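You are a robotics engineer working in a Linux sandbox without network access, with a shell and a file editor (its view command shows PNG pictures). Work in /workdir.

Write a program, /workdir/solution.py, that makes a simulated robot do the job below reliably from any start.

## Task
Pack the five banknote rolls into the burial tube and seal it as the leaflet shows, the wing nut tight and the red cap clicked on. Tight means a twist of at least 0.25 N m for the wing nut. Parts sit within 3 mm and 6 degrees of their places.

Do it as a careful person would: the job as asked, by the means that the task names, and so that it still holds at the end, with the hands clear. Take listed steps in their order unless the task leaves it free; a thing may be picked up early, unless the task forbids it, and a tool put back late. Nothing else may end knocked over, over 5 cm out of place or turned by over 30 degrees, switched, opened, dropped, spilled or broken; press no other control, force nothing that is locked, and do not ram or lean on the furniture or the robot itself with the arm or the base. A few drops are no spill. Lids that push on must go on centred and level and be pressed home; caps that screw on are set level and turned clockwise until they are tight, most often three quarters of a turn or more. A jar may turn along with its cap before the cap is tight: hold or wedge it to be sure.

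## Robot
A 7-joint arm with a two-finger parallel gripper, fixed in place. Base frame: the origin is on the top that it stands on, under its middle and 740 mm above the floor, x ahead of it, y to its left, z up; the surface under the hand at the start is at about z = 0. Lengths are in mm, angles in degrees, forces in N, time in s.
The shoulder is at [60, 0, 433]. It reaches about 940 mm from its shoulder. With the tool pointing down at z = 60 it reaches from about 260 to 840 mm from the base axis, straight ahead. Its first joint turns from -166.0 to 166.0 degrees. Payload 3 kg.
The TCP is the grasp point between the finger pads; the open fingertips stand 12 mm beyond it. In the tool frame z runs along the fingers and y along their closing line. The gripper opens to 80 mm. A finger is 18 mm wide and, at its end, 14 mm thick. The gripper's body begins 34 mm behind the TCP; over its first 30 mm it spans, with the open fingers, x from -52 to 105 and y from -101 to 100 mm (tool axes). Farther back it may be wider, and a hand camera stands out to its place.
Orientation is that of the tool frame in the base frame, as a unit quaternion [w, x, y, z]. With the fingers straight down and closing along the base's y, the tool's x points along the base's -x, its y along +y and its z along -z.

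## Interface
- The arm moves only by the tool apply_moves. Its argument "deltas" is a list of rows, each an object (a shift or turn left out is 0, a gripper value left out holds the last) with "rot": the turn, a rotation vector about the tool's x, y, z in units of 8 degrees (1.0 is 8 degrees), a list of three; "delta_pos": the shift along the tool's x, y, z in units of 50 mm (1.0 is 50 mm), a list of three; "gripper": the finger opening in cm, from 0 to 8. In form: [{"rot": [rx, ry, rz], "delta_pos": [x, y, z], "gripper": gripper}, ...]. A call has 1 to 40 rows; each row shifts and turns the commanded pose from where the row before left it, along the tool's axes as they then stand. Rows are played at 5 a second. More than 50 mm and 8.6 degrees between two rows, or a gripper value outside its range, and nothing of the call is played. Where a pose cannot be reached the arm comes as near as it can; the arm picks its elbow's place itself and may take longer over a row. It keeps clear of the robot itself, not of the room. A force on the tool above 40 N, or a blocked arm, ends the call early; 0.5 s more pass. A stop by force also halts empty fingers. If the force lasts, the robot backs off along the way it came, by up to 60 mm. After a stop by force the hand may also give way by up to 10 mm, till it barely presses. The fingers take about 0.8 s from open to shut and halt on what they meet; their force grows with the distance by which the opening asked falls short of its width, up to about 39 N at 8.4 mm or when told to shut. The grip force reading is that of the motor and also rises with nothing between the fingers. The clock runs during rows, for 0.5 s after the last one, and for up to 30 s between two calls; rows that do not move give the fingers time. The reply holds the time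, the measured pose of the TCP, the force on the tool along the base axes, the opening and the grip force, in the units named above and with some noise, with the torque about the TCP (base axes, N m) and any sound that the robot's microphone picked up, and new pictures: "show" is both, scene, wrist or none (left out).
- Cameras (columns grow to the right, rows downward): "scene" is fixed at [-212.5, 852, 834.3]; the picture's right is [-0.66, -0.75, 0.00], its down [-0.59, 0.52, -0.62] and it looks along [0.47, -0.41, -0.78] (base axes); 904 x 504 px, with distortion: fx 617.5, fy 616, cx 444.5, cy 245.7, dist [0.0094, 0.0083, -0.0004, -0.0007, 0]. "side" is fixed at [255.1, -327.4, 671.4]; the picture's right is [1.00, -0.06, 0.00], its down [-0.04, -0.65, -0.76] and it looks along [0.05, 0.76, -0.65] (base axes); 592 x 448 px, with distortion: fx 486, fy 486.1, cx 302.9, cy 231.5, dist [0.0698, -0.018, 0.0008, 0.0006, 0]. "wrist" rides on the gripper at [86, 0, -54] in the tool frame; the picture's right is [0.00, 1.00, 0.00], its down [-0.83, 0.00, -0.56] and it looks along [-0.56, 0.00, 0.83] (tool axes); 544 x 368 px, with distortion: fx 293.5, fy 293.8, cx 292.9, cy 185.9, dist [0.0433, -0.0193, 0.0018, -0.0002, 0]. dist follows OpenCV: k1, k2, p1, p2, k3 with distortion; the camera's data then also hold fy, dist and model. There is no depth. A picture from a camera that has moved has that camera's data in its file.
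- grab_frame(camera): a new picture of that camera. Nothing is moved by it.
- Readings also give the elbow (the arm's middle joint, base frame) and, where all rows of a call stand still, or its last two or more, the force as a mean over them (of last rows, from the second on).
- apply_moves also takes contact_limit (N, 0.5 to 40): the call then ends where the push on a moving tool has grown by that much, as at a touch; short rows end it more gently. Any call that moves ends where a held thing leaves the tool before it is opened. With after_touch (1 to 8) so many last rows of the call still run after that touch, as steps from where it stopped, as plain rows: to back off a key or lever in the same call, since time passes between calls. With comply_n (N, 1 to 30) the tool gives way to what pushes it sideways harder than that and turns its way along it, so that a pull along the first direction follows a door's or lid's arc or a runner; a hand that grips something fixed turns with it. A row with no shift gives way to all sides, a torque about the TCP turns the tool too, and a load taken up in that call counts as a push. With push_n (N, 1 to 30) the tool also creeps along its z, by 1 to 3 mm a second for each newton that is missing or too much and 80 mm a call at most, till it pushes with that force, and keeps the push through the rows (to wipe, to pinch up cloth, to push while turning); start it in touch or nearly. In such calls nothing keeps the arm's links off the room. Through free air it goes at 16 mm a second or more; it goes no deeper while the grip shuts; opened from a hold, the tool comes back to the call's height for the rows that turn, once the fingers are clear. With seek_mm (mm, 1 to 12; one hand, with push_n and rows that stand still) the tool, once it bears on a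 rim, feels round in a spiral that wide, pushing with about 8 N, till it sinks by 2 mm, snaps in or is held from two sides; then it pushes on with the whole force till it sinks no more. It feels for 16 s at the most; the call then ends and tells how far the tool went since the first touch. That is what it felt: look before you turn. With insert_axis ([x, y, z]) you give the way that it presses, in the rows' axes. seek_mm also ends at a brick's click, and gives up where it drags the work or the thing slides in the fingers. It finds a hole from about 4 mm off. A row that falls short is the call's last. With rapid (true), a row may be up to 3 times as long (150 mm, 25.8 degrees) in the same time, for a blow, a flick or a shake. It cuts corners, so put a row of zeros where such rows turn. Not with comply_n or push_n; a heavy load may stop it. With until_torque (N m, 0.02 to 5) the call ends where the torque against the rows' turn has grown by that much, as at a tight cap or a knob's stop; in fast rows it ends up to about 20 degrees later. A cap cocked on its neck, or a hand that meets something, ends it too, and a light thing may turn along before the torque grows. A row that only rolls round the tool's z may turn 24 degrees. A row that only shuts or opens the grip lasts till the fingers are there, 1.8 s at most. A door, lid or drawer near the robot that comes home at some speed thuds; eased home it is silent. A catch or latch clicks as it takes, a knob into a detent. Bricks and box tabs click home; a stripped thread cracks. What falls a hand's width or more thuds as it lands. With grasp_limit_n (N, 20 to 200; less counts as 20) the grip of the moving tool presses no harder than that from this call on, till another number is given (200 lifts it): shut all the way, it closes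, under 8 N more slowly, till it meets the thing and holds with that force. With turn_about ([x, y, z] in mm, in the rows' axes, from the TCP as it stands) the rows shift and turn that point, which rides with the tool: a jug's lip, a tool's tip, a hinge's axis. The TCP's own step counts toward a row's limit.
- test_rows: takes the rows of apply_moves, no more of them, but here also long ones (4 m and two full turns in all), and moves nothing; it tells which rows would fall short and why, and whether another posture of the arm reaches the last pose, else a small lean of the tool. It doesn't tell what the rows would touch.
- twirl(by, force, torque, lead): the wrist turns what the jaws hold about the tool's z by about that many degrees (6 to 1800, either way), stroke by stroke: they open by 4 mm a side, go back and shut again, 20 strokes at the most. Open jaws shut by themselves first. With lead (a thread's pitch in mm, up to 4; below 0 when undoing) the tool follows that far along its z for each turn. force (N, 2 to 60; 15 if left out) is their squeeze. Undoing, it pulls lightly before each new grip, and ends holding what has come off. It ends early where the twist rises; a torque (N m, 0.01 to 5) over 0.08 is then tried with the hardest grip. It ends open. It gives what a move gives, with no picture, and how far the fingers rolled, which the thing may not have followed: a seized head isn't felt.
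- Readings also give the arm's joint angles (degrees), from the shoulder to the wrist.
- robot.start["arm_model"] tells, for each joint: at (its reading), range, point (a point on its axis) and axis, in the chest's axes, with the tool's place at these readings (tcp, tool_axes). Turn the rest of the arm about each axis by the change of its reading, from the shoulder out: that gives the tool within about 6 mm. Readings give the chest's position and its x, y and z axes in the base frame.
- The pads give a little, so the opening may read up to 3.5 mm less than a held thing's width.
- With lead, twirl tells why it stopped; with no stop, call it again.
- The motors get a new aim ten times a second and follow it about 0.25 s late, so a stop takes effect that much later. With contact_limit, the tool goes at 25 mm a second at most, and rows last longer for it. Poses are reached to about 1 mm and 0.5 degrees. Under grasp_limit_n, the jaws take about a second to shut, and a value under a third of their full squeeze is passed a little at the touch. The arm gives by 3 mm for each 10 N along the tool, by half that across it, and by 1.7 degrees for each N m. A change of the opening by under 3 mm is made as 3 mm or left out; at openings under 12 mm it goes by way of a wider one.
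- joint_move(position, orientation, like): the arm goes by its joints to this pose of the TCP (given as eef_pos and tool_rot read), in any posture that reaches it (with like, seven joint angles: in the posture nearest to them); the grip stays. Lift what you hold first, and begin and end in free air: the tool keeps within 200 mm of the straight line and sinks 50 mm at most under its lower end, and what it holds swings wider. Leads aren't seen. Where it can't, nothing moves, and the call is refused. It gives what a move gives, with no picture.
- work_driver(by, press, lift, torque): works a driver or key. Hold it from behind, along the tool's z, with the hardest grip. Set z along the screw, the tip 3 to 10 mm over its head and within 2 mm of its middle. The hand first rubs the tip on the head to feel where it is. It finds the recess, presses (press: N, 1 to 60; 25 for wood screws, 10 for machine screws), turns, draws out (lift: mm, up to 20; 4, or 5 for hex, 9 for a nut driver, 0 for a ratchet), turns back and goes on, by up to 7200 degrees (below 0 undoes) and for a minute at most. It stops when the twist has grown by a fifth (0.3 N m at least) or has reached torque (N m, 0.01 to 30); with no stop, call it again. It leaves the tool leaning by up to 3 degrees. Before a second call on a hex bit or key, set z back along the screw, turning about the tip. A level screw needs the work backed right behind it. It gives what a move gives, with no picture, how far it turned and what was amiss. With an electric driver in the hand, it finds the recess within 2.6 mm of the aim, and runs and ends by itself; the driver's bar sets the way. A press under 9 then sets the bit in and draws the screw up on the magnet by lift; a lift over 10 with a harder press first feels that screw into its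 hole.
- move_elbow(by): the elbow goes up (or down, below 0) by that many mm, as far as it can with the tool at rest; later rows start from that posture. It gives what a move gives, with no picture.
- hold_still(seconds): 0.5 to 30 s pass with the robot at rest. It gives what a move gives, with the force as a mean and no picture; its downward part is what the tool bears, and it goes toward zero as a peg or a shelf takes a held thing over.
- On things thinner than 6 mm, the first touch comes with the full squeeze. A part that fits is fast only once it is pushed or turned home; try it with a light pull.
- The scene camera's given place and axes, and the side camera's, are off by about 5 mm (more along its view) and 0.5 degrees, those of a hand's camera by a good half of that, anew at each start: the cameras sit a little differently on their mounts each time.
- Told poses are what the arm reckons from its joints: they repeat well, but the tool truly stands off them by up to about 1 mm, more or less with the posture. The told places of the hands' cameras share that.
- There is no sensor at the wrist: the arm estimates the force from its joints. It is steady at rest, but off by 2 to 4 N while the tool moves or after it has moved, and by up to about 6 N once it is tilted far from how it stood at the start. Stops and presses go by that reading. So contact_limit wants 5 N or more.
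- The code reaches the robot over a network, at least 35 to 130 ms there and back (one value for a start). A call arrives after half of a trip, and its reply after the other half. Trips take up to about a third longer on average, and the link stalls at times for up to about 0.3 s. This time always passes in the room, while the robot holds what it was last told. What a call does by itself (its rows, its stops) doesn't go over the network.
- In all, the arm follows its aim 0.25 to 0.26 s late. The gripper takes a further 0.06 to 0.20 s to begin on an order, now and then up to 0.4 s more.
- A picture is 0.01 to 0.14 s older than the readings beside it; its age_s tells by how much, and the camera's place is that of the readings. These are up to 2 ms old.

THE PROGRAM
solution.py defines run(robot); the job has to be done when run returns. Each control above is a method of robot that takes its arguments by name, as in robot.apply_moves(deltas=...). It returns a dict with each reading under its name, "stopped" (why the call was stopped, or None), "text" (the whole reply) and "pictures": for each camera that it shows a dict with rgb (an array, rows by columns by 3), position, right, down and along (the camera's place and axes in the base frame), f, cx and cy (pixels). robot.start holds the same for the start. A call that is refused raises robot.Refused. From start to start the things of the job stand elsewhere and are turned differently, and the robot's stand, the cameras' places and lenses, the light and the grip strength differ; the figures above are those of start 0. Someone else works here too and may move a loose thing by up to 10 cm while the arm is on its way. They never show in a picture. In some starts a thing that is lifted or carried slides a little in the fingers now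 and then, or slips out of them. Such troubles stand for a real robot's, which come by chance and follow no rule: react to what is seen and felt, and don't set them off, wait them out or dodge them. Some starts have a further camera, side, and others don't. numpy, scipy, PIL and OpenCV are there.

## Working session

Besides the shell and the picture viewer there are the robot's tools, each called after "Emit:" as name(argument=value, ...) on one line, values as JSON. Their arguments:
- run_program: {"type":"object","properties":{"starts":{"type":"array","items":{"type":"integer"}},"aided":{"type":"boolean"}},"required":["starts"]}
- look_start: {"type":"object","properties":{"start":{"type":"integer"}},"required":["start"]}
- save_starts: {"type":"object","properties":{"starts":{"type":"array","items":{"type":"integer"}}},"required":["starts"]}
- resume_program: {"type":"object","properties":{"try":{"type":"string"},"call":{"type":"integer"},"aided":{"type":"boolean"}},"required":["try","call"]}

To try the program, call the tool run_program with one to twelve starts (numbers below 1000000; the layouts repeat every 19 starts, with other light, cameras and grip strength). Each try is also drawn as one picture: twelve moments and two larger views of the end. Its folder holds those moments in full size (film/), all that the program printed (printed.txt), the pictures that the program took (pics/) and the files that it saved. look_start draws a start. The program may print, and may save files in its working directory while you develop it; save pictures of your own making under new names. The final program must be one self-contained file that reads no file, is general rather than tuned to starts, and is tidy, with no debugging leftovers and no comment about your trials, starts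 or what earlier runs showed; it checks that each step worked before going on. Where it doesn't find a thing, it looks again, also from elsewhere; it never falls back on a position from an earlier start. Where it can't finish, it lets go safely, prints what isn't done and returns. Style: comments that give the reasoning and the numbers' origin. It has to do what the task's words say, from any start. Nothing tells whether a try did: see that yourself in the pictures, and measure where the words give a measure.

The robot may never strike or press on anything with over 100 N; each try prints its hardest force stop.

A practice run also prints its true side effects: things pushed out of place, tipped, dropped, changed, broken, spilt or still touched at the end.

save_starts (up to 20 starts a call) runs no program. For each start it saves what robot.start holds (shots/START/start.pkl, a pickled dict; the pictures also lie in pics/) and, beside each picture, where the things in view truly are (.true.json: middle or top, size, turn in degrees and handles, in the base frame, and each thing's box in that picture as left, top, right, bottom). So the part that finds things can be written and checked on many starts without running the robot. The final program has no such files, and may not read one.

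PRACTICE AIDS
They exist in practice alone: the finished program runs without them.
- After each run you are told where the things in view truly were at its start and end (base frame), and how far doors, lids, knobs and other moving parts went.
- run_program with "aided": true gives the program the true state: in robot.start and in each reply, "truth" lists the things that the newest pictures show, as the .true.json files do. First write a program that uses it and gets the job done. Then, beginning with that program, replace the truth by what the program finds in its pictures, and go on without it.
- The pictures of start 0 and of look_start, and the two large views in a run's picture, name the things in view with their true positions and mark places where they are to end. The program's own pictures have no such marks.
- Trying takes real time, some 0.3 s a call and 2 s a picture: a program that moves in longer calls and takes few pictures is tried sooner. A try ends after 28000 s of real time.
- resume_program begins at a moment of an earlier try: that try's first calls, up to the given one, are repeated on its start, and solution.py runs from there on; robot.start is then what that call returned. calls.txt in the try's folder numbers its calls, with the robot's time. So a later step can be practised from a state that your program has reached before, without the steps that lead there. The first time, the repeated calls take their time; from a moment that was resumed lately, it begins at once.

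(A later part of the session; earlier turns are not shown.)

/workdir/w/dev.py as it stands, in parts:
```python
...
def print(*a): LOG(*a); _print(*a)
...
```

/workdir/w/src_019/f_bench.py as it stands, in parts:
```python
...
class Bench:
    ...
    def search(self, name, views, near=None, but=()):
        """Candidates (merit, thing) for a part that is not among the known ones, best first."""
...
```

View /workdir/runs/020_start83/film.png

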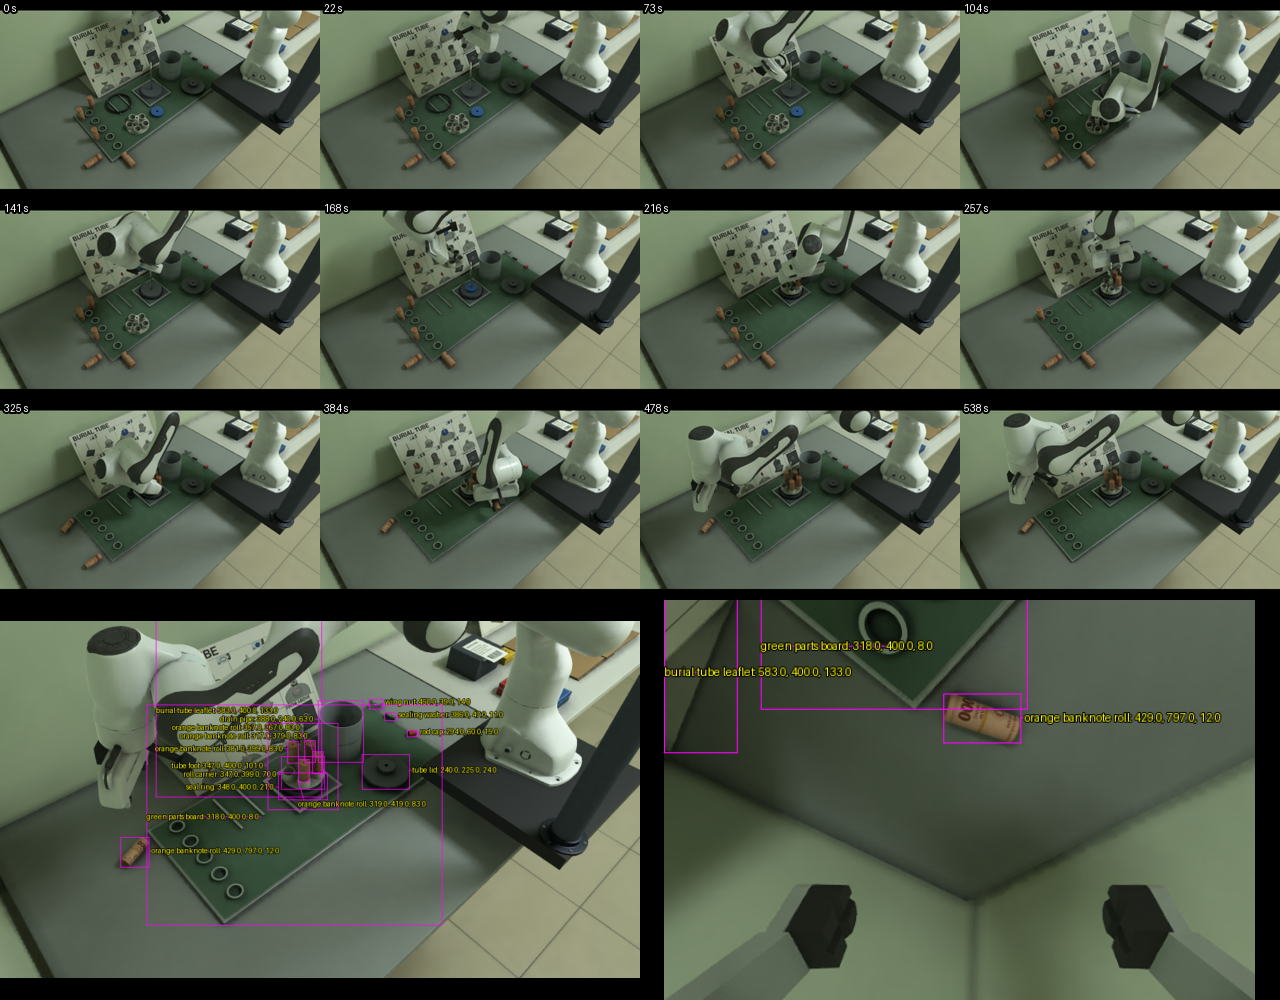

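```bash
cd /workdir && cat > w/drops.py <<'E'
import glob,re,sys
for f in sorted(glob.glob('/workdir/runs/0*_start*/log.txt')):
    if int(f.split('/')[-2][:3])<int(sys.argv[1]): continue
    L=open(f).read().split('\n')
    for i,l in enumerate(L):
        if l.startswith('Trouble') and ('left the' in l or 'not seen in the hand' in l):
            g=[x for x in L[:i] if ' gripped ' in x][-1]; stop=[x for x in L[max(0,i-4):i] if 'STOP' in x]
            nx=[x for x in L[i:i+25] if ' examined ' in x and 'E[' in x][:2]
            n0=int(g.split()[0][1:]); n1=int(stop[-1].split()[0][1:]) if stop else -1
            print(f.split('/')[-2],l.split(':')[0][17:],'call+%d'%(n1-n0),stop and stop[-1].split()[2],re.search(r'p\[[^]]*\]',g).group(0),[re.search(r'd\[[^]]*\]',x).group(0)+re.search(r' t\d+/\d+',x).group(0) for x in nx][-1:])
E
python3 w/drops.py 13; ls -d runs/01[3-9]_* runs/020_* | wc -l
```

```text
017_start24 roll call+3 joint_move: p[ 602.7 -131.4   16.4] ['d[0. 0. 0.] t90/90']
017_start30 roll call+3 joint_move: p[245.2 416.2  17.9] ['d[-0.3  0.1  0. ] t90/90']
019_start58 roll call+2 joint_move: p[-109.4 -380.8   25.7] ['d[ 1.5 -1.5 -0. ] t90/90']
019_start58 nut call+1 apply_moves: p[ -25.4 -498.9   28.1] ['d[ 0.2  6.5 -0. ] t0/0']
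019_start58 cap call+2 joint_move: p[ -58.  -572.    17.9] ['d[0. 0. 0.] t90/90']
019_start60 washer call+1 apply_moves: p[ 292.5 -296.9   23.9] ['d[-0.1  2.2 -0. ] t0/0']
019_start67 ring call+1 apply_moves: p[424.3 -46.3  26.6] ['d[1.6 1.  5.7] t0/0']
019_start68 roll call+2 joint_move: p[245.6 420.4  15.6] ['d[ 0.1  0.  -0. ] t90/90']
019_start68 lid call+1 apply_moves: p[ 242.6 -177.8   41. ] ['d[ 0.9 -1.4 -0.2] t0/0']
019_start69 carrier call+1 apply_moves: p[243.7 171.4  52.6] ['d[ 1.9 -1.1 -0.1] t0/0']
019_start75 carrier call+1 apply_moves: p[243.  171.2  53.5] ['d[ 1.   0.1 -0.1] t0/0']
019_start75 roll call+1 apply_moves: p[305.8 422.5  16.6] ['d[-0.2  0.1  0. ] t90/90']
019_start75 washer call+2 joint_move: p[ 421.1 -338.6   24. ] ['d[  0.8 -12.7  -0.1] t0/0']
020_start77 roll call+1 apply_moves: p[-111.2 -372.9   33.6] ['d[  9.  -16.1  20.6] t0/0']
020_start80 roll call+1 apply_moves: p[319.3 298.6  69.4] ['d[-51.7  38.6  -0. ] t90/90']
020_start80 roll call+1 apply_moves: p[122.1 431.8  16. ] ['d[113.2 -34.1  -0. ] t90/90']
020_start80 lid call+1 apply_moves: p[ 243.2 -176.4   40.9] ['d[ 2.  -1.9 -0.3] t0/0']
020_start83 roll call+1 apply_moves: p[423.1 725.4  69. ] ['d[-0.2  0.2 -0. ] t90/90']
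54
```

```bash
cd /workdir && grep -n "" runs/020_start92/calls.txt | sed -n 30,46p; grep -v "stack None" runs/020_start92/log.txt | sed -n 8,30p | cut -c1-200; cat w/pm.py
```

```text
30:30 78.8 s apply_moves
31:31 79.9 s apply_moves
32:32 81.9 s apply_moves
33:33 83.4 s apply_moves
34:34 87.3 s joint_move
35:35 89.2 s joint_move
36:36 90.4 s apply_moves
37:37 91.4 s apply_moves
38:38 92.7 s apply_moves
39:39 94.4 s joint_move
40:40 97.1 s joint_move
41:41 97.9 s apply_moves
42:42 100.5 s joint_move
43:43 102.3 s joint_move
44:44 104.8 s joint_move
45:45 106.4 s joint_move
46:46 107.2 s apply_moves
#30 79s lowered p[339.9   4.9  49.6] w4.8 g42.8 F[ 1.9 -1.2  2. ] off[-1.3  0.8 19.6] lift=19.14
#33 83s placed ring d[ 0.6 -0.6  0.3] r[-0.1  0.1  0. ] E[ 0.4 -1.2  0.2] t0/0 merit=0.49 sights=0.86 free=0.53 dz=0.15 tilt=2.77
== ring at call 33
#33 83s plan puck p[339.4   5.7 239.4] w79.8 g0.1 F[ 0.5 -0.8 -0.1] take=82.91 leave=58.87 lean=38 w=54.0
Trouble with the puck: the hand did not arrive (None).
#45 98s examined puck d[ 0.2 -0.3 -0. ] r[ 0. -0.  0.] E[ 0.2 -0.9  0. ] t0/0 merit=0.57
#50 107s examined puck d[ 0.2 -0.3 -0. ] r[-0.  -0.  -0.1] E[ 0.1 -0.8  0. ] t0/0 merit=0.59
#50 107s plan puck p[245.  119.5 158.5] w79.8 g0.0 F[ 2.9 -2.5  0.6] take=96.35 leave=60.16 lean=38 w=54.0
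#54 118s relocated puck d[0.2 0.4 0. ] r[-0. -0.  0.] E[ 0.3 -0.4  0. ] t0/0 merit=0.57 sights=1.0
#56 120s relocated puck d[0.1 0.2 0. ] r[ 0. -0.  0.] E[ 0.4 -0.2  0. ] t0/0 merit=0.57 sights=1.0
#59 124s gripped p[223.1  22.3  25.1] w53.0 g42.7 F[ 1.  -1.4  3.6] off[0.7 0.2 0.1] 
#63 130s in hand puck d[-0.4 -0.  -0.6] r[ 2.3 -2.   0. ] E[ 0.2 -0.3 -0.4] t3/0 merit=0.57
#65 133s in hand puck d[ 0.3 -0.4  0.2] r[ 0. -0.  0.] E[ 0.6  0.3 -0.4] t0/3 merit=0.57
#67 140s lowered p[352.2 -45.6 100.9] w53.0 g43.0 F[ 0.9 -3.4 -0.3] off[ 1.   0.8 51.6] lift=51.54
#70 144s placed puck d[0.4 0.3 0.9] r[-0.1  0.1 -0. ] E[ 0.2 -0.3  0.9] t0/0 merit=0.57 sights=0.8 free=0.59 dz=0.76 tilt=2.66
== puck at call 70
#70 144s plan carrier p[351.7 -45.3 230.9] w79.8 g0.1 F[ 0.1  0.1 -0.4] take=26.01 leave=18.18 lean=43 w=16.0
#74 153s relocated carrier d[0.4 0.2 0. ] r[-0. -0.  0.] E[ 0.5 -0.4  0. ] t0/0 merit=0.62 sights=1.0
#76 155s relocated carrier d[-0. -0.  0.] r[-0.  -0.   0.1] E[ 0.5 -0.4  0. ] t0/0 merit=0.65 sights=1.0
#79 159s gripped p[244.3 120.7  53.5] w14.2 g42.7 F[ 0.  -2.9  2.4] off[ 0.2 -0.1  0.4] 
#82 164s in hand carrier d[-0.  -0.4 -0.2] r[-0.3 -0.1  0.1] E[ 0.3 -0.3 -0.2] t0/0 merit=0.55
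#84 166s in hand carrier d[ 0.4 -0.1 -0.3] r[ 0.  -0.   0.2] E[ 0.9 -0.4  0.1] t0/0 merit=0.56
#86 175s lowered p[350.4 -48.4 101.9] w14.2 g43.3 F[ 0.9 -1.6  0.6] off[-0.7  0.6 10.2] lift=10.0
# plan-only with one part moved by <=100 mm to a free flat place
exec(open('/workdir/w/po.py').read().split("if __name__=='__main__':\n    for a")[0])
def moved(b,t,rng):
    for _ in range(300):
        d=rng.normal(size=3)*[1,1,0]; d=unit(d)*rng.uniform(40,100)
        x=t.moved(shift(d)@about(t.middle,turn(Z*rng.uniform(-30,30))))
        if 3<tilt_of(x.T)<45: x=x.moved(about(x.middle,swing(x.T[:3,2],Z)))
        x=x.moved(shift(Z*(b.level(x.middle)-x.skin[:,2].min())))
        if gap(x.skin,b.things(t,b.table,b.board))>3 and gap(x.skin,[b.board])>-.5 and gap(np.concatenate([o.skin for o in b.things(t,b.table,b.board,b.walls)]),[x])>3: return x
k=int(sys.argv[1]); rng=np.random.default_rng(k)
names=sys.argv[3:] or ['ring','puck','carrier','roll','pipe','lid','washer','nut','cap']
for s in range(k%2,19,int(sys.argv[2])):
    for name in names:
        b=scene(s,rng.random()<.5); T=[t for t in b.loose if t.name==name]
        if not T: continue
        t=T[rng.integers(len(T))]; x=moved(b,t,rng)
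        if x is None: continue
        b.replace(t,x); t0=time.time()
        try: o=play(b,[name])
        except Exception as e: o='CRASH '+repr(e)
        print(s,name,put(inv(b.board.T),x.middle).round(),x.middle.round(),o,f'T{time.time()-t0:.0f}',flush=True)
```

```bash
cd /workdir && ls && wc -l src/*.py && cat src/a_geo.py src/b_parts.py
```

```text
pics
runs
shots
solution.py
src
start0
w
   296 src/a_geo.py
    59 src/b_parts.py
   292 src/c_arm.py
   210 src/d_eye.py
   280 src/e_find.py
   222 src/f_bench.py
   195 src/g_plan.py
   185 src/h_hand.py
   375 src/i_job.py
  2114 total
"""Pack five banknote rolls into the burial tube and seal it, in the leaflet's order:
seal ring, drying puck, roll carrier, rolls, pipe, lid, washer, wing nut, red cap.

Every part is a small solid model. The models are fitted to the edges in the hand camera's
pictures, and the same models keep the hand and the arm clear of things. Sizes of parts and of
the hand were measured in close pictures. Units: mm, degrees, N; poses are 4 x 4 matrices.
"""
import itertools
import re
from functools import cached_property, lru_cache, partial

import cv2
import numpy as np
from scipy.spatial import ConvexHull
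from scipy.spatial.transform import Rotation

X, Y, Z = np.eye(3)
inv, norm = np.linalg.inv, np.linalg.norm


class Trouble(Exception):
    """A step did not work as planned; it may be tried again after a new look."""


# ---------------------------------------------------------------------------------------------
# Poses

def pose(rotation=np.eye(3), place=(0, 0, 0)):
    T = np.eye(4)
    T[:3, :3], T[:3, 3] = rotation, place
    return T


def shift(vector):
    return pose(place=vector)


def turn(vector):
    """The pose of a rotation vector in degrees."""
    return pose(Rotation.from_rotvec(vector, degrees=True).as_matrix())


def spin(axis, angle):
    """Rotation matrices about a coordinate axis (0, 1 or 2), for any array of angles."""
    c, s = np.cos(np.radians(angle)), np.sin(np.radians(angle))
    i, j = (axis + 1) % 3, (axis + 2) % 3
    R = np.zeros(np.shape(angle) + (3, 3))
    R[..., axis, axis], R[..., i, i], R[..., j, j], R[..., j, i], R[..., i, j] = 1, c, c, s, -s
    return R


def put(T, points):
    """Points carried by a pose, or by each of an array of poses."""
    points = np.asarray(points, float)
    if T.ndim == 2:
        return points @ T[:3, :3].T + T[:3, 3]
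    return points @ np.swapaxes(T[..., :3, :3], -1, -2) + T[..., None, :3, 3]


def unit(v):
    return v / (norm(v, axis=-1, keepdims=True) + 1e-9)


def wrap(angle, period=360):
    return (angle + period / 2) % period - period / 2


def heading_of(v):
    return np.degrees(np.arctan2(v[1], v[0]))


def tilt_of(T):
    return np.degrees(np.arccos(np.clip(T[2, 2], -1, 1)))


def twist(A, B):
    """The rotation vector from pose A to pose B, in A's axes."""
    return Rotation.from_matrix(A[:3, :3].T @ B[:3, :3]).as_rotvec(degrees=True)


def swing(a, b):
    """The shortest turn that takes direction a to direction b."""
    axis = np.cross(a, b)
    return turn(unit(axis) * np.degrees(np.arctan2(norm(axis), np.dot(a, b))))


def about(point, T):
    """The motion T made about a point instead of the origin."""
    return shift(point) @ T @ shift(-np.asarray(point))


def raised(T, height):
    return shift(Z * height) @ T


def between(A, B, stride, sweep):
    """Poses after A up to B, no more than stride mm and sweep degrees apart."""
    way, bend = B[:3, 3] - A[:3, 3], twist(A, B)
    count = max(1, int(np.ceil(max(norm(way) / stride, norm(bend) / sweep) - 1e-6)))
    return [shift(way * k / count) @ A @ turn(bend * k / count) for k in range(1, count + 1)]


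def stance(heading, lean=0.0):
    """A tool pose with the fingers down. The hand camera looks toward the heading; with lean
    above 0 the hand leans that way, which lifts the camera's side."""
    return pose(spin(2, heading) @ spin(1, lean) @ np.diag([-1.0, 1.0, -1.0]))


# ---------------------------------------------------------------------------------------------
# Solids

def line_points(a, b, pitch):
    """Points along a line, short of its ends, with their tangents."""
    a, b = np.asarray(a, float), np.asarray(b, float)
    count = max(1, int(norm(b - a) / pitch))
    return a + np.outer((np.arange(count) + 0.5) / count, b - a), np.tile(unit(b - a), (count, 1))


class Tube:
    """A rod, ring or cone along z: radius below (and on top), from z0 to z1, with a bore."""

    def __init__(self, radius, z0, z1, bore=0.0, top=None, at=(0.0, 0.0)):
        self.radius, self.z0, self.z1, self.bore, self.at = radius, z0, z1, bore, np.array(at)
        self.slope = 0.0 if top is None else (top - radius) / (z1 - z0)

    def radius_at(self, z):
        return self.radius + self.slope * (z - self.z0)

    def distance(self, P):
        rho, z = np.hypot(P[..., 0] - self.at[0], P[..., 1] - self.at[1]), P[..., 2]
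        side = rho - (self.radius_at(np.clip(z, self.z0, self.z1)) if self.slope else self.radius)
        if self.bore:
            side = np.maximum(side, self.bore - rho)
        end = np.maximum(self.z0 - z, z - self.z1)
        return np.where((side > 0) & (end > 0), np.hypot(side, end), np.maximum(side, end))

    def blocks(self, P, D, grow):
        """Whether the lines from P to P + D pass through the solid, grown by so much."""
        p, d = P[:, :2] - self.at, D[:, :2]
        a, b = (d * d).sum(1) + 1e-9, (p * d).sum(1)
        radius = min(self.radius, self.radius_at(self.z1)) + grow
        half = np.sqrt(np.maximum(b * b - a * ((p * p).sum(1) - radius ** 2), 0))
        ends = (np.array([[self.z0 - grow], [self.z1 + grow]]) - P[:, 2]) / (D[:, 2] + 1e-9)
        first = np.maximum(np.maximum((-b - half) / a, ends.min(0)), 0)
        last = np.minimum(np.minimum((-b + half) / a, ends.max(0)), 1)
        widest = np.maximum(norm(p + d * first[:, None], axis=1), norm(p + d * last[:, None], axis=1))
        return (first < last) & (widest > (self.bore and self.bore - grow))

    def creases(self, pitch):
        for z in (self.z0, self.z1):
            for r in filter(None, (self.radius_at(z), self.bore)):
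                a = np.linspace(0, 2 * np.pi, max(12, int(2 * np.pi * r / pitch)), endpoint=False)
                out = np.c_[np.cos(a), np.sin(a), 0 * a]
                yield np.r_[self.at, z] + r * out, np.cross(Z, out)

    def limbs(self, eye, pitch):
        """The two lines where the round side turns away from the eye."""
        off = eye[:2] - self.at
        cosine = self.radius_at(eye[2]) / (norm(off) + 1e-9)
        if abs(cosine) < 1:
            for a in np.arctan2(off[1], off[0]) + np.arccos(cosine) * np.array([1, -1]):
                out = np.array([np.cos(a), np.sin(a)])
                ends = [np.r_[self.at + out * self.radius_at(z), z] for z in (self.z0, self.z1)]
                yield line_points(*ends, pitch)


class Block:
    """The convex solid round some corners. Its distance errs on the near side."""

    def __init__(self, corners):
        self.corners = np.array(corners, float)
        self.planes = np.unique(ConvexHull(self.corners).equations.round(4) + 0.0, axis=0)

    def distance(self, P):
        flat = self.planes[:, :3] @ P.reshape(-1, 3).T + self.planes[:, 3:]
        return flat.max(0).reshape(P.shape[:-1])

    def blocks(self, P, D, grow):
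        outside, rate = self.planes[:, :3] @ P.T + self.planes[:, 3:] - grow, self.planes[:, :3] @ D.T + 1e-9
        meets = -outside / rate
        return np.where(rate < 0, meets, 0).max(0, initial=0) < np.where(rate > 0, meets, 1).min(0, initial=1)

    def creases(self, pitch):
        on = np.abs(self.corners @ self.planes[:, :3].T + self.planes[:, 3]) < 0.1
        for i, j in itertools.combinations(range(len(on)), 2):
            if (on[i] & on[j]).sum() >= 2:
                yield line_points(self.corners[i], self.corners[j], pitch)

    def limbs(self, eye, pitch):
        return ()


def box(xs, ys, zs):
    return Block(list(itertools.product(xs, ys, zs)))


def prism(outline, ys):
    """An outline of (x, z) points drawn out along y."""
    return Block([(x, y, z) for x, z in outline for y in ys])


def rectangle(half_x, half_y, z, x=0.0, y=0.0):
    corners = [(x + i * half_x, y + j * half_y, z) for i, j in ((1, 1), (-1, 1), (-1, -1), (1, -1))]
    return list(zip(corners, corners[1:] + corners[:1]))


def joined(pieces):
    return tuple(np.concatenate(column) for column in zip(*pieces))


class Shape:
    """Solids that move as one. pitch is the spacing of their edge points, tint their colour;
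    lines, if given, are the only edges that pictures are searched for. Above the height dome,
    edges are rounded off and show only against the background."""

    def __init__(self, solids, pitch=50.0, name=None, tint=None, lines=None, dome=np.inf):
        self.solids, self.pitch, self.name, self.tint, self.dome = solids, pitch, name, tint, dome
        self.skin, tangents = joined(piece for s in solids for piece in s.creases(pitch))
        self.drawn = lines is not None
        self.edges = (joined(line_points(a, b, pitch) for a, b in lines) if self.drawn
                      else (self.skin, tangents))
        extent = np.concatenate([self.skin] + [s.corners for s in solids if isinstance(s, Block)])
        self.low, self.high = extent.min(0), extent.max(0)
        self.middle = (self.low + self.high) / 2
        self.radius = norm(extent - self.middle, axis=1).max()

    def distance(self, P):
        return np.min([s.distance(P) for s in self.solids], axis=0)

    def blocks(self, P, eye, grow=-0.15):
        return np.any([s.blocks(P, eye - P, grow) for s in self.solids], axis=0)

    def outline(self, eye):
        """The edge points and tangents that an eye (in the shape's frame) can see."""
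        if self.drawn:
            return self.edges
        P, T = joined([self.edges] + [p for s in self.solids for p in s.limbs(eye, self.pitch)])
        keep = ~self.blocks(P, eye) & (norm(np.cross(unit(eye - P), T), axis=1) > 0.3)
        soft = P[:, 2] > self.dome
        if soft.any():
            keep[soft] &= ~self.blocks(P[soft], 2 * P[soft] - eye)
        return P[keep], T[keep]


class Thing:
    """A shape at a pose in the base frame. One in doubt needs a close look before it is taken."""

    def __init__(self, shape, T, doubt=False):
        self.shape, self.T, self.name, self.doubt = shape, T, shape.name, doubt

    def moved(self, motion):
        return Thing(self.shape, motion @ self.T)

    @property
    def middle(self):
        return put(self.T, self.shape.middle)

    @cached_property
    def skin(self):
        return put(self.T, self.shape.skin)

    @cached_property
    def bounds(self):
        corners = put(self.T, list(itertools.product(*zip(self.shape.low, self.shape.high))))
        return corners.min(0), corners.max(0)


def gap(points, things, radii=0.0, far=40.0):
    """For each set of points (the last axis but one), the least distance to any of the things.
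    Gaps wider than far are of no interest."""
    least = np.full(points.shape[:-1], far) + radii
    flat, out = points.reshape(-1, 3), least.reshape(-1)
    slack = far + np.max(radii)
    low, high = flat.min(0) - slack, flat.max(0) + slack
    for thing in things:
        shape = thing.shape
        if (thing.bounds[0] > high).any() or (thing.bounds[1] < low).any():
            continue
        local = thing.T[:3, :3].T @ flat.T - (thing.T[:3, 3] @ thing.T[:3, :3])[:, None]
        near = np.flatnonzero(((local > shape.low[:, None] - slack)
                               & (local < shape.high[:, None] + slack)).all(0))
        if len(near):
            out[near] = np.minimum(out[near], shape.distance(local[:, near].T))
    return (least - radii).min(-1)


def hidden(points, eye, things, grow=-0.15):
    """Which points lie behind any of the things, as seen from the eye."""
    out, rays = np.zeros(len(points), bool), unit(points - eye)
    for thing in things:
        near = np.flatnonzero(norm(np.cross(rays, thing.middle - eye), axis=1) < thing.shape.radius + grow + 1)
        if len(near):
            back = inv(thing.T)
            out[near] |= thing.shape.blocks(put(back, points[near]), put(back, eye), grow)
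    return out

# ---------------------------------------------------------------------------------------------
# The kit. A part's origin is the middle of its underside, with z up as in the leaflet.

BORE = 4.3                                  # all that goes on the 8 mm rod has this hole
CUPS = [put(turn(Z * 72 * k), X * 35.1) for k in range(5)]
CUP_FLOOR, CUP_RIM = 4.0, 21.5
WING = [(8.2, 1.3), (22.4, 8.2), (24.7, 18.0), (20.1, 21.3), (8.2, 11.5)]

SHAPES = {shape.name: shape for shape in (
    Shape([Tube(58, 0, 6, bore=52.1)], 6, "ring"),
    Shape([Tube(27, 0, 14, bore=4.5)], 3, "puck", "blue"),
    Shape([Tube(50.5, 0, CUP_FLOOR, bore=BORE), Tube(8, CUP_FLOOR, 48, bore=BORE)]
          + [Tube(15.15, CUP_FLOOR, CUP_RIM, bore=12.65, at=c[:2]) for c in CUPS], 5, "carrier"),
    Shape([Tube(10.7, 0, 2, top=12), Tube(12, 2, 63), Tube(12, 63, 65, top=10.7), Tube(1.7, -0.1, 65.1)],
          2.5, "roll", "orange"),
    Shape([Tube(55.2, 0, 110, bore=52.1)], 6, "pipe"),
    Shape([Tube(51.5, 0, 10, bore=BORE), Tube(57.8, 10, 16, bore=BORE), Tube(20.5, 16, 31.5, bore=BORE)], 4, "lid"),
    Shape([Tube(15, 0, 9, bore=4.4)], 2, "washer"),
    Shape([Tube(9.3, 0, 12, bore=4.2), Tube(9.3, 12, 13, bore=4.2, top=8.1), prism(WING, (-1.8, 1.8)),
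           prism([(-x, z) for x, z in WING], (-1.8, 1.8))], 1.8, "nut"),
    Shape([Tube(7.4, 0, 20.5, bore=4), Tube(7.4, 20.5, 23, top=4)], 1.5, "cap", "red", dome=20))}

SMALL = ("washer", "nut", "cap")

# The foot: a square plate, the spigot that ring and pipe go round, and the rod.
PLATE, SPIGOT, ROD_TIP = 10.0, 24.0, 186.0
FOOT = Shape([box((-60, 60), (-60, 60), (0, PLATE)), Tube(51.5, PLATE, SPIGOT, top=49.3),
              Tube(4, SPIGOT, ROD_TIP)], 5)

# Where each part's underside comes to rest, above the foot's: the heights of the parts under it.
# The nut slides down to where its thread takes, and is then screwed down onto the washer.
SEATS = {"ring": PLATE, "puck": SPIGOT, "carrier": SPIGOT + 14, "pipe": PLATE + 6, "lid": 116.0,
         "washer": 147.5, "nut": 164.0, "cap": 177.4}
NUT_DOWN, THREAD_PITCH = 156.5, 1.25        # an M8 thread

# The board's frame: the origin is on the table under its middle, x points to the leaflet, y along
# the board. Fixed on it are the foot's frame, two rails for the ring and five roll holders.
BOARD_TOP, RAIL_TOP, BOARD_HALF = 8.0, 14.0, np.array([150.0, 350.0])
FOOT_PLACE = np.array([30.0, 0.0, BOARD_TOP])
RAILS = [box((12, 128), (y - 3, y + 3), (BOARD_TOP, RAIL_TOP)) for y in (130, 190)]
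HOLDERS = [Tube(17, BOARD_TOP, 16, bore=12.8, at=(x, 295)) for x in range(-110, 111, 55)]
BOARD = Shape([box((-150, 150), (-350, 350), (0, BOARD_TOP))], 10,
              lines=rectangle(144, 344, BOARD_TOP) + rectangle(68.6, 68.6, 16, 30)
              + rectangle(60.8, 60.8, 16, 30))
FRAME = Shape([box((-38.6, 98.6), (-68.6, 68.6), (BOARD_TOP, 16))], 4,
              lines=rectangle(68.6, 68.6, 16, 30) + rectangle(60.8, 60.8, 16, 30))
FITTINGS = Shape(RAILS + HOLDERS, 6)

# The leaflet leans back at 60 degrees on a prop; the origin is under its lower edge.
CARD = [(0, -210, 5), (0, 210, 5), (148, 210, 266), (148, -210, 266)]
LEAFLET = Shape([prism([(-3, 0), (195, 0), (153, 266), (148, 266)], (-210, 210))], 10,
                lines=list(zip(CARD, CARD[1:] + CARD[:1])))
LEAFLET_PLACE = np.array([169.5, 0.0, 0.0])

# The table, and the two walls of the corner it stands in (the board's frame).
TABLE = Shape([box((-1500, 1500), (-1500, 1500), (-300, 0))], 500)
WALLS = Shape([box((365, 900), (-1500, 1500), (0, 1500)), box((-1500, 900), (620, 1200), (0, 1500))], 500)
```

```bash
cd /workdir && cat src/c_arm.py
```

```text
# ---------------------------------------------------------------------------------------------
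# The robot's body. Lengths and ranges are those of robot.start["arm_model"] with all joints at 0;
# the joints turn about z and y by turns.

SHOULDER = np.array([60.0, 0.0, 433.0])
LINKS = np.array([[0, 0, 0], [0, 0, 0], [0, 0, 316], [82.5, 0, 0], [-82.5, 0, 384], [0, 0, 0],
                  [-88, 0, 207]], float)
RANGES = np.array([[-164, 164], [-99, 99], [-164, 164], [6, 174], [-164, 164], [-33, 179],
                   [-209, 119]], float)

# The stand: plate, column and camera mast. Then the arm's own foot.
STAND = Thing(Shape([box((-210, 153), (-130, 215), (66, 101)), Tube(95, 0, 70),
                     Tube(38, 100, 1500, at=(-160, 170))], 40), np.eye(4))
TRUNK = Thing(Shape([Tube(76, 100, 250, at=(60, 0)), box((-100, 60), (-95, 95), (100, 235)),
                     Tube(66, 250, 400, at=(60, 0))]), np.eye(4))

# Balls that cover the links: (joint, x, y, z, radius) in the frame behind that joint.
BALLS = np.array([
    (0, 0, -68, 0, 60), (0, 0, 0, 0, 62), (0, 0, 68, 0, 60), (0, 0, -35, -65, 60),
    (1, 0, 35, 65, 60), (1, 0, 0, 135, 60), (2, 0, 0, -110, 60), (2, 25, 20, -55, 60),
    (3, 0, 58, 0, 56), (3, 0, 0, 0, 58), (3, 0, -58, 0, 56), (3, -50, -25, 50, 60),
    (4, 0, 0, -275, 60), (4, 0, 10, -220, 60), (4, 0, 48, -175, 48), (4, 0, 75, -130, 42),
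    (4, 0, 85, -90, 42), (4, 0, 85, -48, 46), (4, 0, 80, 0, 53), (4, 0, 35, 0, 55),
    (5, 0, -8, 0, 53), (5, -45, 0, 0, 52), (5, -88, 0, -40, 49), (5, -88, 0, -5, 49),
    (5, -88, 0, 35, 48), (6, 0, 0, -135, 49), (6, 16, -62, -124, 29), (6, -16, -62, -124, 29),
    (6, 0, 62, -113, 16), (6, 0, 90, -113, 16),
    (6, 0, -72, -68, 42), (6, 0, 0, -68, 42), (6, 0, 72, -68, 42), (6, 92, 0, -66, 24),
    (6, -38, 0, -62, 26), (6, 0, 45, -10, 24), (6, 0, -45, -10, 24)], float)
UPPER_ARM, FOREARM, WRIST, HAND = slice(0, 8), slice(8, 17), slice(17, 30), slice(30, None)


def lattice(block, pitch):
    """Points all over a block of eight corners that are listed as by box()."""
    c = block.corners.reshape(2, 2, 2, 3)
    counts = [int(np.ceil(norm(np.diff(c, axis=k), axis=-1).max() / pitch)) + 1 for k in range(3)]
    weights = [np.c_[np.linspace(1, 0, n), np.linspace(0, 1, n)] for n in counts]
    outer = np.ones(counts, bool)
    outer[1:-1, 1:-1, 1:-1] = False
    return np.einsum("ia,jb,kc,abcd->ijkd", *weights, c)[outer]


def fingers(opening):
    """Tip, slanting shank and root of both fingers, in the tool frame."""
    pieces = [((-9, 9), [(0, 12), (0, -3.5), (14, 12), (14, -3.5)]),
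              ((-10, 10), [(6, -3.5), (15, -24), (15.5, -3.5), (31, -24)]),
              ((-10.5, 10.5), [(12, -24), (12, -34), (31, -24), (31, -34)])]
    return [Block([(x, side * (opening / 2 + out), z) for x in xs for out, z in outline])
            for side in (1, -1) for xs, outline in pieces]


# The palm, the box on its back, the camera and its stalk.
HAND_BODY = np.concatenate([lattice(block, 7.5) for block in (
    Block([(s * x, y, z) for s in (-1, 1) for y in (-101, 101) for x, z in ((19, -34), (27, -104))]),
    box((-52, -24), (-16, 16), (-82, -42)),
    prism([(73, -64), (99, -47), (86, -86), (112, -68)], (-14, 14)),
    prism([(24, -102), (24, -87), (84, -81), (78, -68)], (-6, 6)))])


@lru_cache(maxsize=None)
def finger_points(opening):
    return np.concatenate([lattice(block, 5.0) for block in fingers(opening)])


def hand_points(opening):
    return np.concatenate([HAND_BODY, finger_points(round(opening * 2) / 2)])


def frames(q):
    """The poses behind the seven joints, the last being the tool's; q may hold many postures."""
    q = np.asarray(q, float)
    out = np.zeros(q.shape + (4, 4))
    place, R = SHOULDER, np.eye(3)
    for i in range(7):
        place, R = place + R @ LINKS[i], R @ spin(1 if i % 2 else 2, q[..., i])
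        out[..., i, :3, :3], out[..., i, :3, 3], out[..., i, 3, 3] = R, place, 1
    return out


def headroom(q):
    """Degrees left to each joint. The elbow's lower end is the straight arm, at 27 degrees."""
    low = np.maximum(RANGES[:, 0], [-999, -999, -999, 27, -999, -999, -999])
    return np.minimum(q - low, RANGES[:, 1] - q)


def postures(T):
    """All postures that reach a tool pose, found in closed form for each angle of the last joint:
    that fixes the wrist's middle, whose distance gives the elbow, and so on inward."""
    q7 = np.arange(*RANGES[6], 1.5)
    F6 = T[:3, :3] @ spin(2, -q7)
    wrist = T[:3, 3] - F6 @ LINKS[6] - SHOULDER
    upper, lower = LINKS[2] + LINKS[3], LINKS[4]
    cosine = ((wrist ** 2).sum(1) - upper @ upper - lower @ lower) / (2 * norm(upper) * norm(lower))
    found = []
    with np.errstate(invalid="ignore"):
        q4 = np.degrees(np.arccos(cosine) + np.arccos(unit(upper) @ unit(lower)))
        in4, in6 = spin(1, -q4) @ upper + lower, np.einsum("nji,nj->ni", F6, wrist)
        roll = np.degrees(np.arcsin(-in6[:, 1] / in4[:, 0]))
        for q5 in (roll, wrap(180 - roll)):
            q6 = np.arctan2(in4[:, 0] * np.cos(np.radians(q5)), in4[:, 2]) - np.arctan2(in6[:, 0], in6[:, 2])
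            q6 = wrap(np.degrees(q6) - RANGES[5].mean()) + RANGES[5].mean()
            F3 = F6 @ spin(1, -q6) @ spin(2, -q5) @ spin(1, -q4)
            for s in (1, -1):
                shoulder = np.degrees([np.arctan2(s * F3[:, 1, 2], s * F3[:, 0, 2]), s * np.arccos(F3[:, 2, 2]),
                                       np.arctan2(s * F3[:, 2, 1], -s * F3[:, 2, 0])])
                found.append(np.c_[shoulder.T, q4, q5, q6, q7])
        found = np.concatenate(found)
        return found[(headroom(found) > 3).all(1)]


def follow(q, path):
    """The postures that rows along a path lead to: the arm takes the least joint motion."""
    trail = [q]
    scale = np.array([0.003] * 3 + [1.0] * 3)      # brings mm and radians to a like size
    for T in path:
        for _ in range(2):
            F = frames(q)
            axes = np.where((np.arange(7) % 2)[:, None], F[..., :3, 1], F[..., :3, 2])
            tool = F[:, 6]
            J = np.concatenate([np.cross(axes, tool[:, None, :3, 3] - F[..., :3, 3]), axes], -1) * scale
            error = np.c_[T[:3, 3] - tool[:, :3, 3], np.cross(tool[:, :3, :3], T[:3, :3], axis=-2).sum(-1) / 2]
            weights = np.linalg.solve(np.swapaxes(J, 1, 2) @ J + 1e-5 * np.eye(6), (error * scale)[..., None])
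            q = q + np.degrees(J @ weights)[..., 0]
        trail.append(q)
    return np.stack(trail, 1)


def arm_gap(q, things):
    """The least gap of the arm's links to the things and to the robot itself."""
    F = frames(q)[..., BALLS[:, 0].astype(int), :, :]
    P, r = np.einsum("...ij,...j->...i", F[..., :3, :3], BALLS[:, 1:4]) + F[..., :3, 3], BALLS[:, 4]
    links, outer = slice(4, HAND.start), slice(WRIST.start, None)
    least = np.minimum(gap(P[..., links, :], things, r[links]), gap(P[..., outer, :], [TRUNK], r[outer]))
    for a, b in ((UPPER_ARM, outer), (FOREARM, HAND)):
        apart = norm(P[..., a, None, :] - P[..., None, b, :], axis=-1) - r[a, None] - r[b]
        least = np.minimum(least, apart.min((-1, -2)))
    return least


def strain(q):
    """How awkward a posture is: joints near their ends, the elbow or wrist swung out."""
    return (0.25 * (np.clip(16 - headroom(q), 0, None) ** 2).sum(-1)
            + 0.25 * np.abs(q[..., 2]) + 0.15 * np.abs(q[..., 4]) + np.clip(np.abs(q[..., 4]) - 110, 0, None))


def journey(a, b):
    """The effort of a joint move, in degrees; the last joint alone does little harm."""
    return norm((b - a) * [1, 1, 1, 1, 0.8, 0.8, 0.5], axis=-1)


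ARM_MARGIN = 10.0       # the balls are generous, so the true gap is wider


def best_posture(path, things, near, spare=3.0):
    """The cost and the postures along a path of tool poses, or None where the arm can't make it
    with spare degrees left to each joint. The path begins at its tightest pose; rows retrace it
    the same way in both directions."""
    q = postures(path[0])
    if not len(q):
        return None
    q = q[np.argsort(strain(q) + 0.2 * journey(near, q))]
    _, first = np.unique((q / 14).round(), axis=0, return_index=True)
    steps = [T for A, B in zip(path, path[1:]) for T in between(A, B, 20, 10)]
    trails = follow(q[np.sort(first)[:40]], steps)
    arrives = norm(frames(trails[:, -1])[:, 6, :3, 3] - path[-1][:3, 3], axis=1) < 1
    trails = trails[arrives & (headroom(trails).min((1, 2)) > spare)]
    if not len(trails):
        return None
    clear = arm_gap(trails, things).min(1)
    cost = strain(trails).max(1) + 0.2 * journey(near, trails[:, -1]) + 2 * np.clip(25 - clear, 0, None)
    cost[clear < ARM_MARGIN] = np.inf
    best = cost.argmin()
    return (cost[best], trails[best]) if np.isfinite(cost[best]) else None


def route(start, goal, things, points):
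    """Postures to pass so that joint moves from start to goal keep the arm and the points (the
    hand and its load, in the tool frame) clear: straight, or by way of postures out of a cloud
    that lies above the straight way. Branches grow through the cloud from both ends till they meet."""
    def room(q):
        tool = put(frames(q)[..., 6, :, :], points)
        return np.minimum(gap(tool, things + [TRUNK]), arm_gap(q, things) + 12)

    margin = min(22.0, room(np.array([start, goal])).min() - 2)

    def free(a, b):
        way = np.linspace(a, b, int(np.abs(b - a).max() / 2.5) + 2)
        return all(room(part).min() >= margin for part in (way[::6], way))

    if free(start, goal):
        return [goal]
    cloud = np.concatenate([follow(q[None], between(T, raised(T, 280), 20, 10))[0, 2::3]
                            for q in np.linspace(start, goal, 5) for T in [frames(q)[6]]])
    random, trees = np.random.default_rng(0), ([[start]], [[goal]])

    def length(way):        # each stop costs time too
        return journey(np.array(way[:-1]), np.array(way[1:])).sum() + 25 * len(way)

    for spread in (0, 12, 25, 40, 60, 60):
        stops = np.repeat(cloud, 3, axis=0) + random.normal(0, spread, (3 * len(cloud), 7)) if spread else cloud
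        for tree, q in itertools.product(trees, stops[(headroom(stops).min(1) > 4) & (room(stops) > margin)]):
            nearest = min(tree, key=lambda branch: journey(branch[-1], q))
            tree += itertools.islice((branch + [q] for branch in (tree[0], nearest) if free(branch[-1], q)), 1)
        pairs = sorted(itertools.product(*trees), key=lambda pair: journey(pair[0][-1], pair[1][-1]))[:150]
        for out, back in sorted(pairs, key=lambda pair: length(pair[0] + pair[1][::-1])):
            if free(out[-1], back[-1]):
                return out[1:] + back[::-1][np.array_equal(out[-1], back[-1]):]
    raise Trouble("no clear way for the arm")


def straight_legs(a, b):
    """A joint move in legs that joint_move takes as they are: it allows 200 mm of bulge and
    50 mm of sag."""
    P = frames(np.linspace(a, b, 15))[:, 6, :3, 3]
    bulge = norm(P - np.linspace(P[0], P[-1], 15), axis=1).max()
    if bulge < 150 and P[:, 2].min() > min(P[0, 2], P[-1, 2]) - 30:
        return [b]
    return straight_legs(a, (a + b) / 2) + straight_legs((a + b) / 2, b)


class Arm:
    """The robot's controls in the base frame. Rows count from the commanded pose, kept in aim."""

    def __init__(self, robot):
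        self.robot, self.clicked = robot, False
        self.note(robot.start)
        self.aim = self.tool

    def note(self, reply):
        w, x, y, z = reply["tool_rot"]
        self.reply, self.width = reply, reply["width"]
        self.tool = pose(Rotation.from_quat([x, y, z, w]).as_matrix(), reply["eef_pos"])
        self.q, self.force = np.array(reply["joint angles"]), np.array(reply["force"])
        self.clicked |= bool(re.search("heard: .*(snap|click)", reply.get("text", "")))
        return reply

    def astray(self):
        """Poses are reached to 1 mm and 0.5 degrees; more means a load or a lost aim."""
        return norm(self.tool[:3, 3] - self.aim[:3, 3]) > 1.6 or norm(twist(self.tool, self.aim)) > 0.9

    def move(self, *targets, speed=200.0, sweep=8.0, opening=None, rest=0, loaded=False, **options):
        """Straight lines through the targets at speed mm/s; a target may be a pair (pose, speed).
        Returns why the call was stopped, or None. Unless loaded, a lost aim is taken anew."""
        if not loaded and self.astray():
            self.aim = self.tool
        path = [self.aim]
        for target in targets:
            T, pace = target if isinstance(target, tuple) else (target, speed)
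            path += between(path[-1], T, pace / 5, sweep)
        rows = [{"rot": (twist(A, B) / 8).round(6).tolist(), "delta_pos": (put(inv(A), B[:3, 3]) / 50).round(6).tolist()}
                for A, B in zip(path, path[1:])] + [{} for _ in range(rest)]
        if opening is not None:
            rows[0]["gripper"] = float(np.clip(opening, 0, 80)) / 10
        show = options.pop("show", None)
        for first in range(0, len(rows), 40):
            extra = {"show": show} if show and first + 40 >= len(rows) else {}
            reply = self.note(self.robot.apply_moves(deltas=rows[first:first + 40], **options, **extra))
            if reply["stopped"]:
                self.aim = self.tool
                return reply["stopped"]
        self.aim = path[-1]
        return None

    def glide(self, *targets, **options):
        """A move through free air, which has to arrive."""
        stopped = self.move(*targets, **options)
        if stopped or norm(self.tool[:3, 3] - self.aim[:3, 3]) > 5:
            raise Trouble(f"the hand did not arrive ({stopped})")

    def grip(self, opening, **options):
        self.move(opening=opening, rest=1, loaded=True, **options)

    def travel(self, goal, things, points):
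        """Go to a posture by the joints, round the things."""
        for stop in route(self.q, goal, things, points):
            for q in straight_legs(self.q, stop):
                self.leg(q)

    def leg(self, q, halvings=3):
        """One joint move. A refused one is made in halves, and a refused short one by rows."""
        T = frames(q)[6]
        x, y, z, w = Rotation.from_matrix(T[:3, :3]).as_quat().tolist()
        try:
            self.note(self.robot.joint_move(position=T[:3, 3].tolist(), orientation=[w, x, y, z], like=q.tolist()))
        except self.robot.Refused:
            if not halvings:
                return self.glide(T)
            self.leg((self.q + q) / 2, halvings - 1)
            return self.leg(q, halvings - 1)
        self.aim = self.tool if self.reply["stopped"] else T
        if self.reply["stopped"]:
            raise Trouble(f"the arm was stopped on its way ({self.reply['stopped']})")
```

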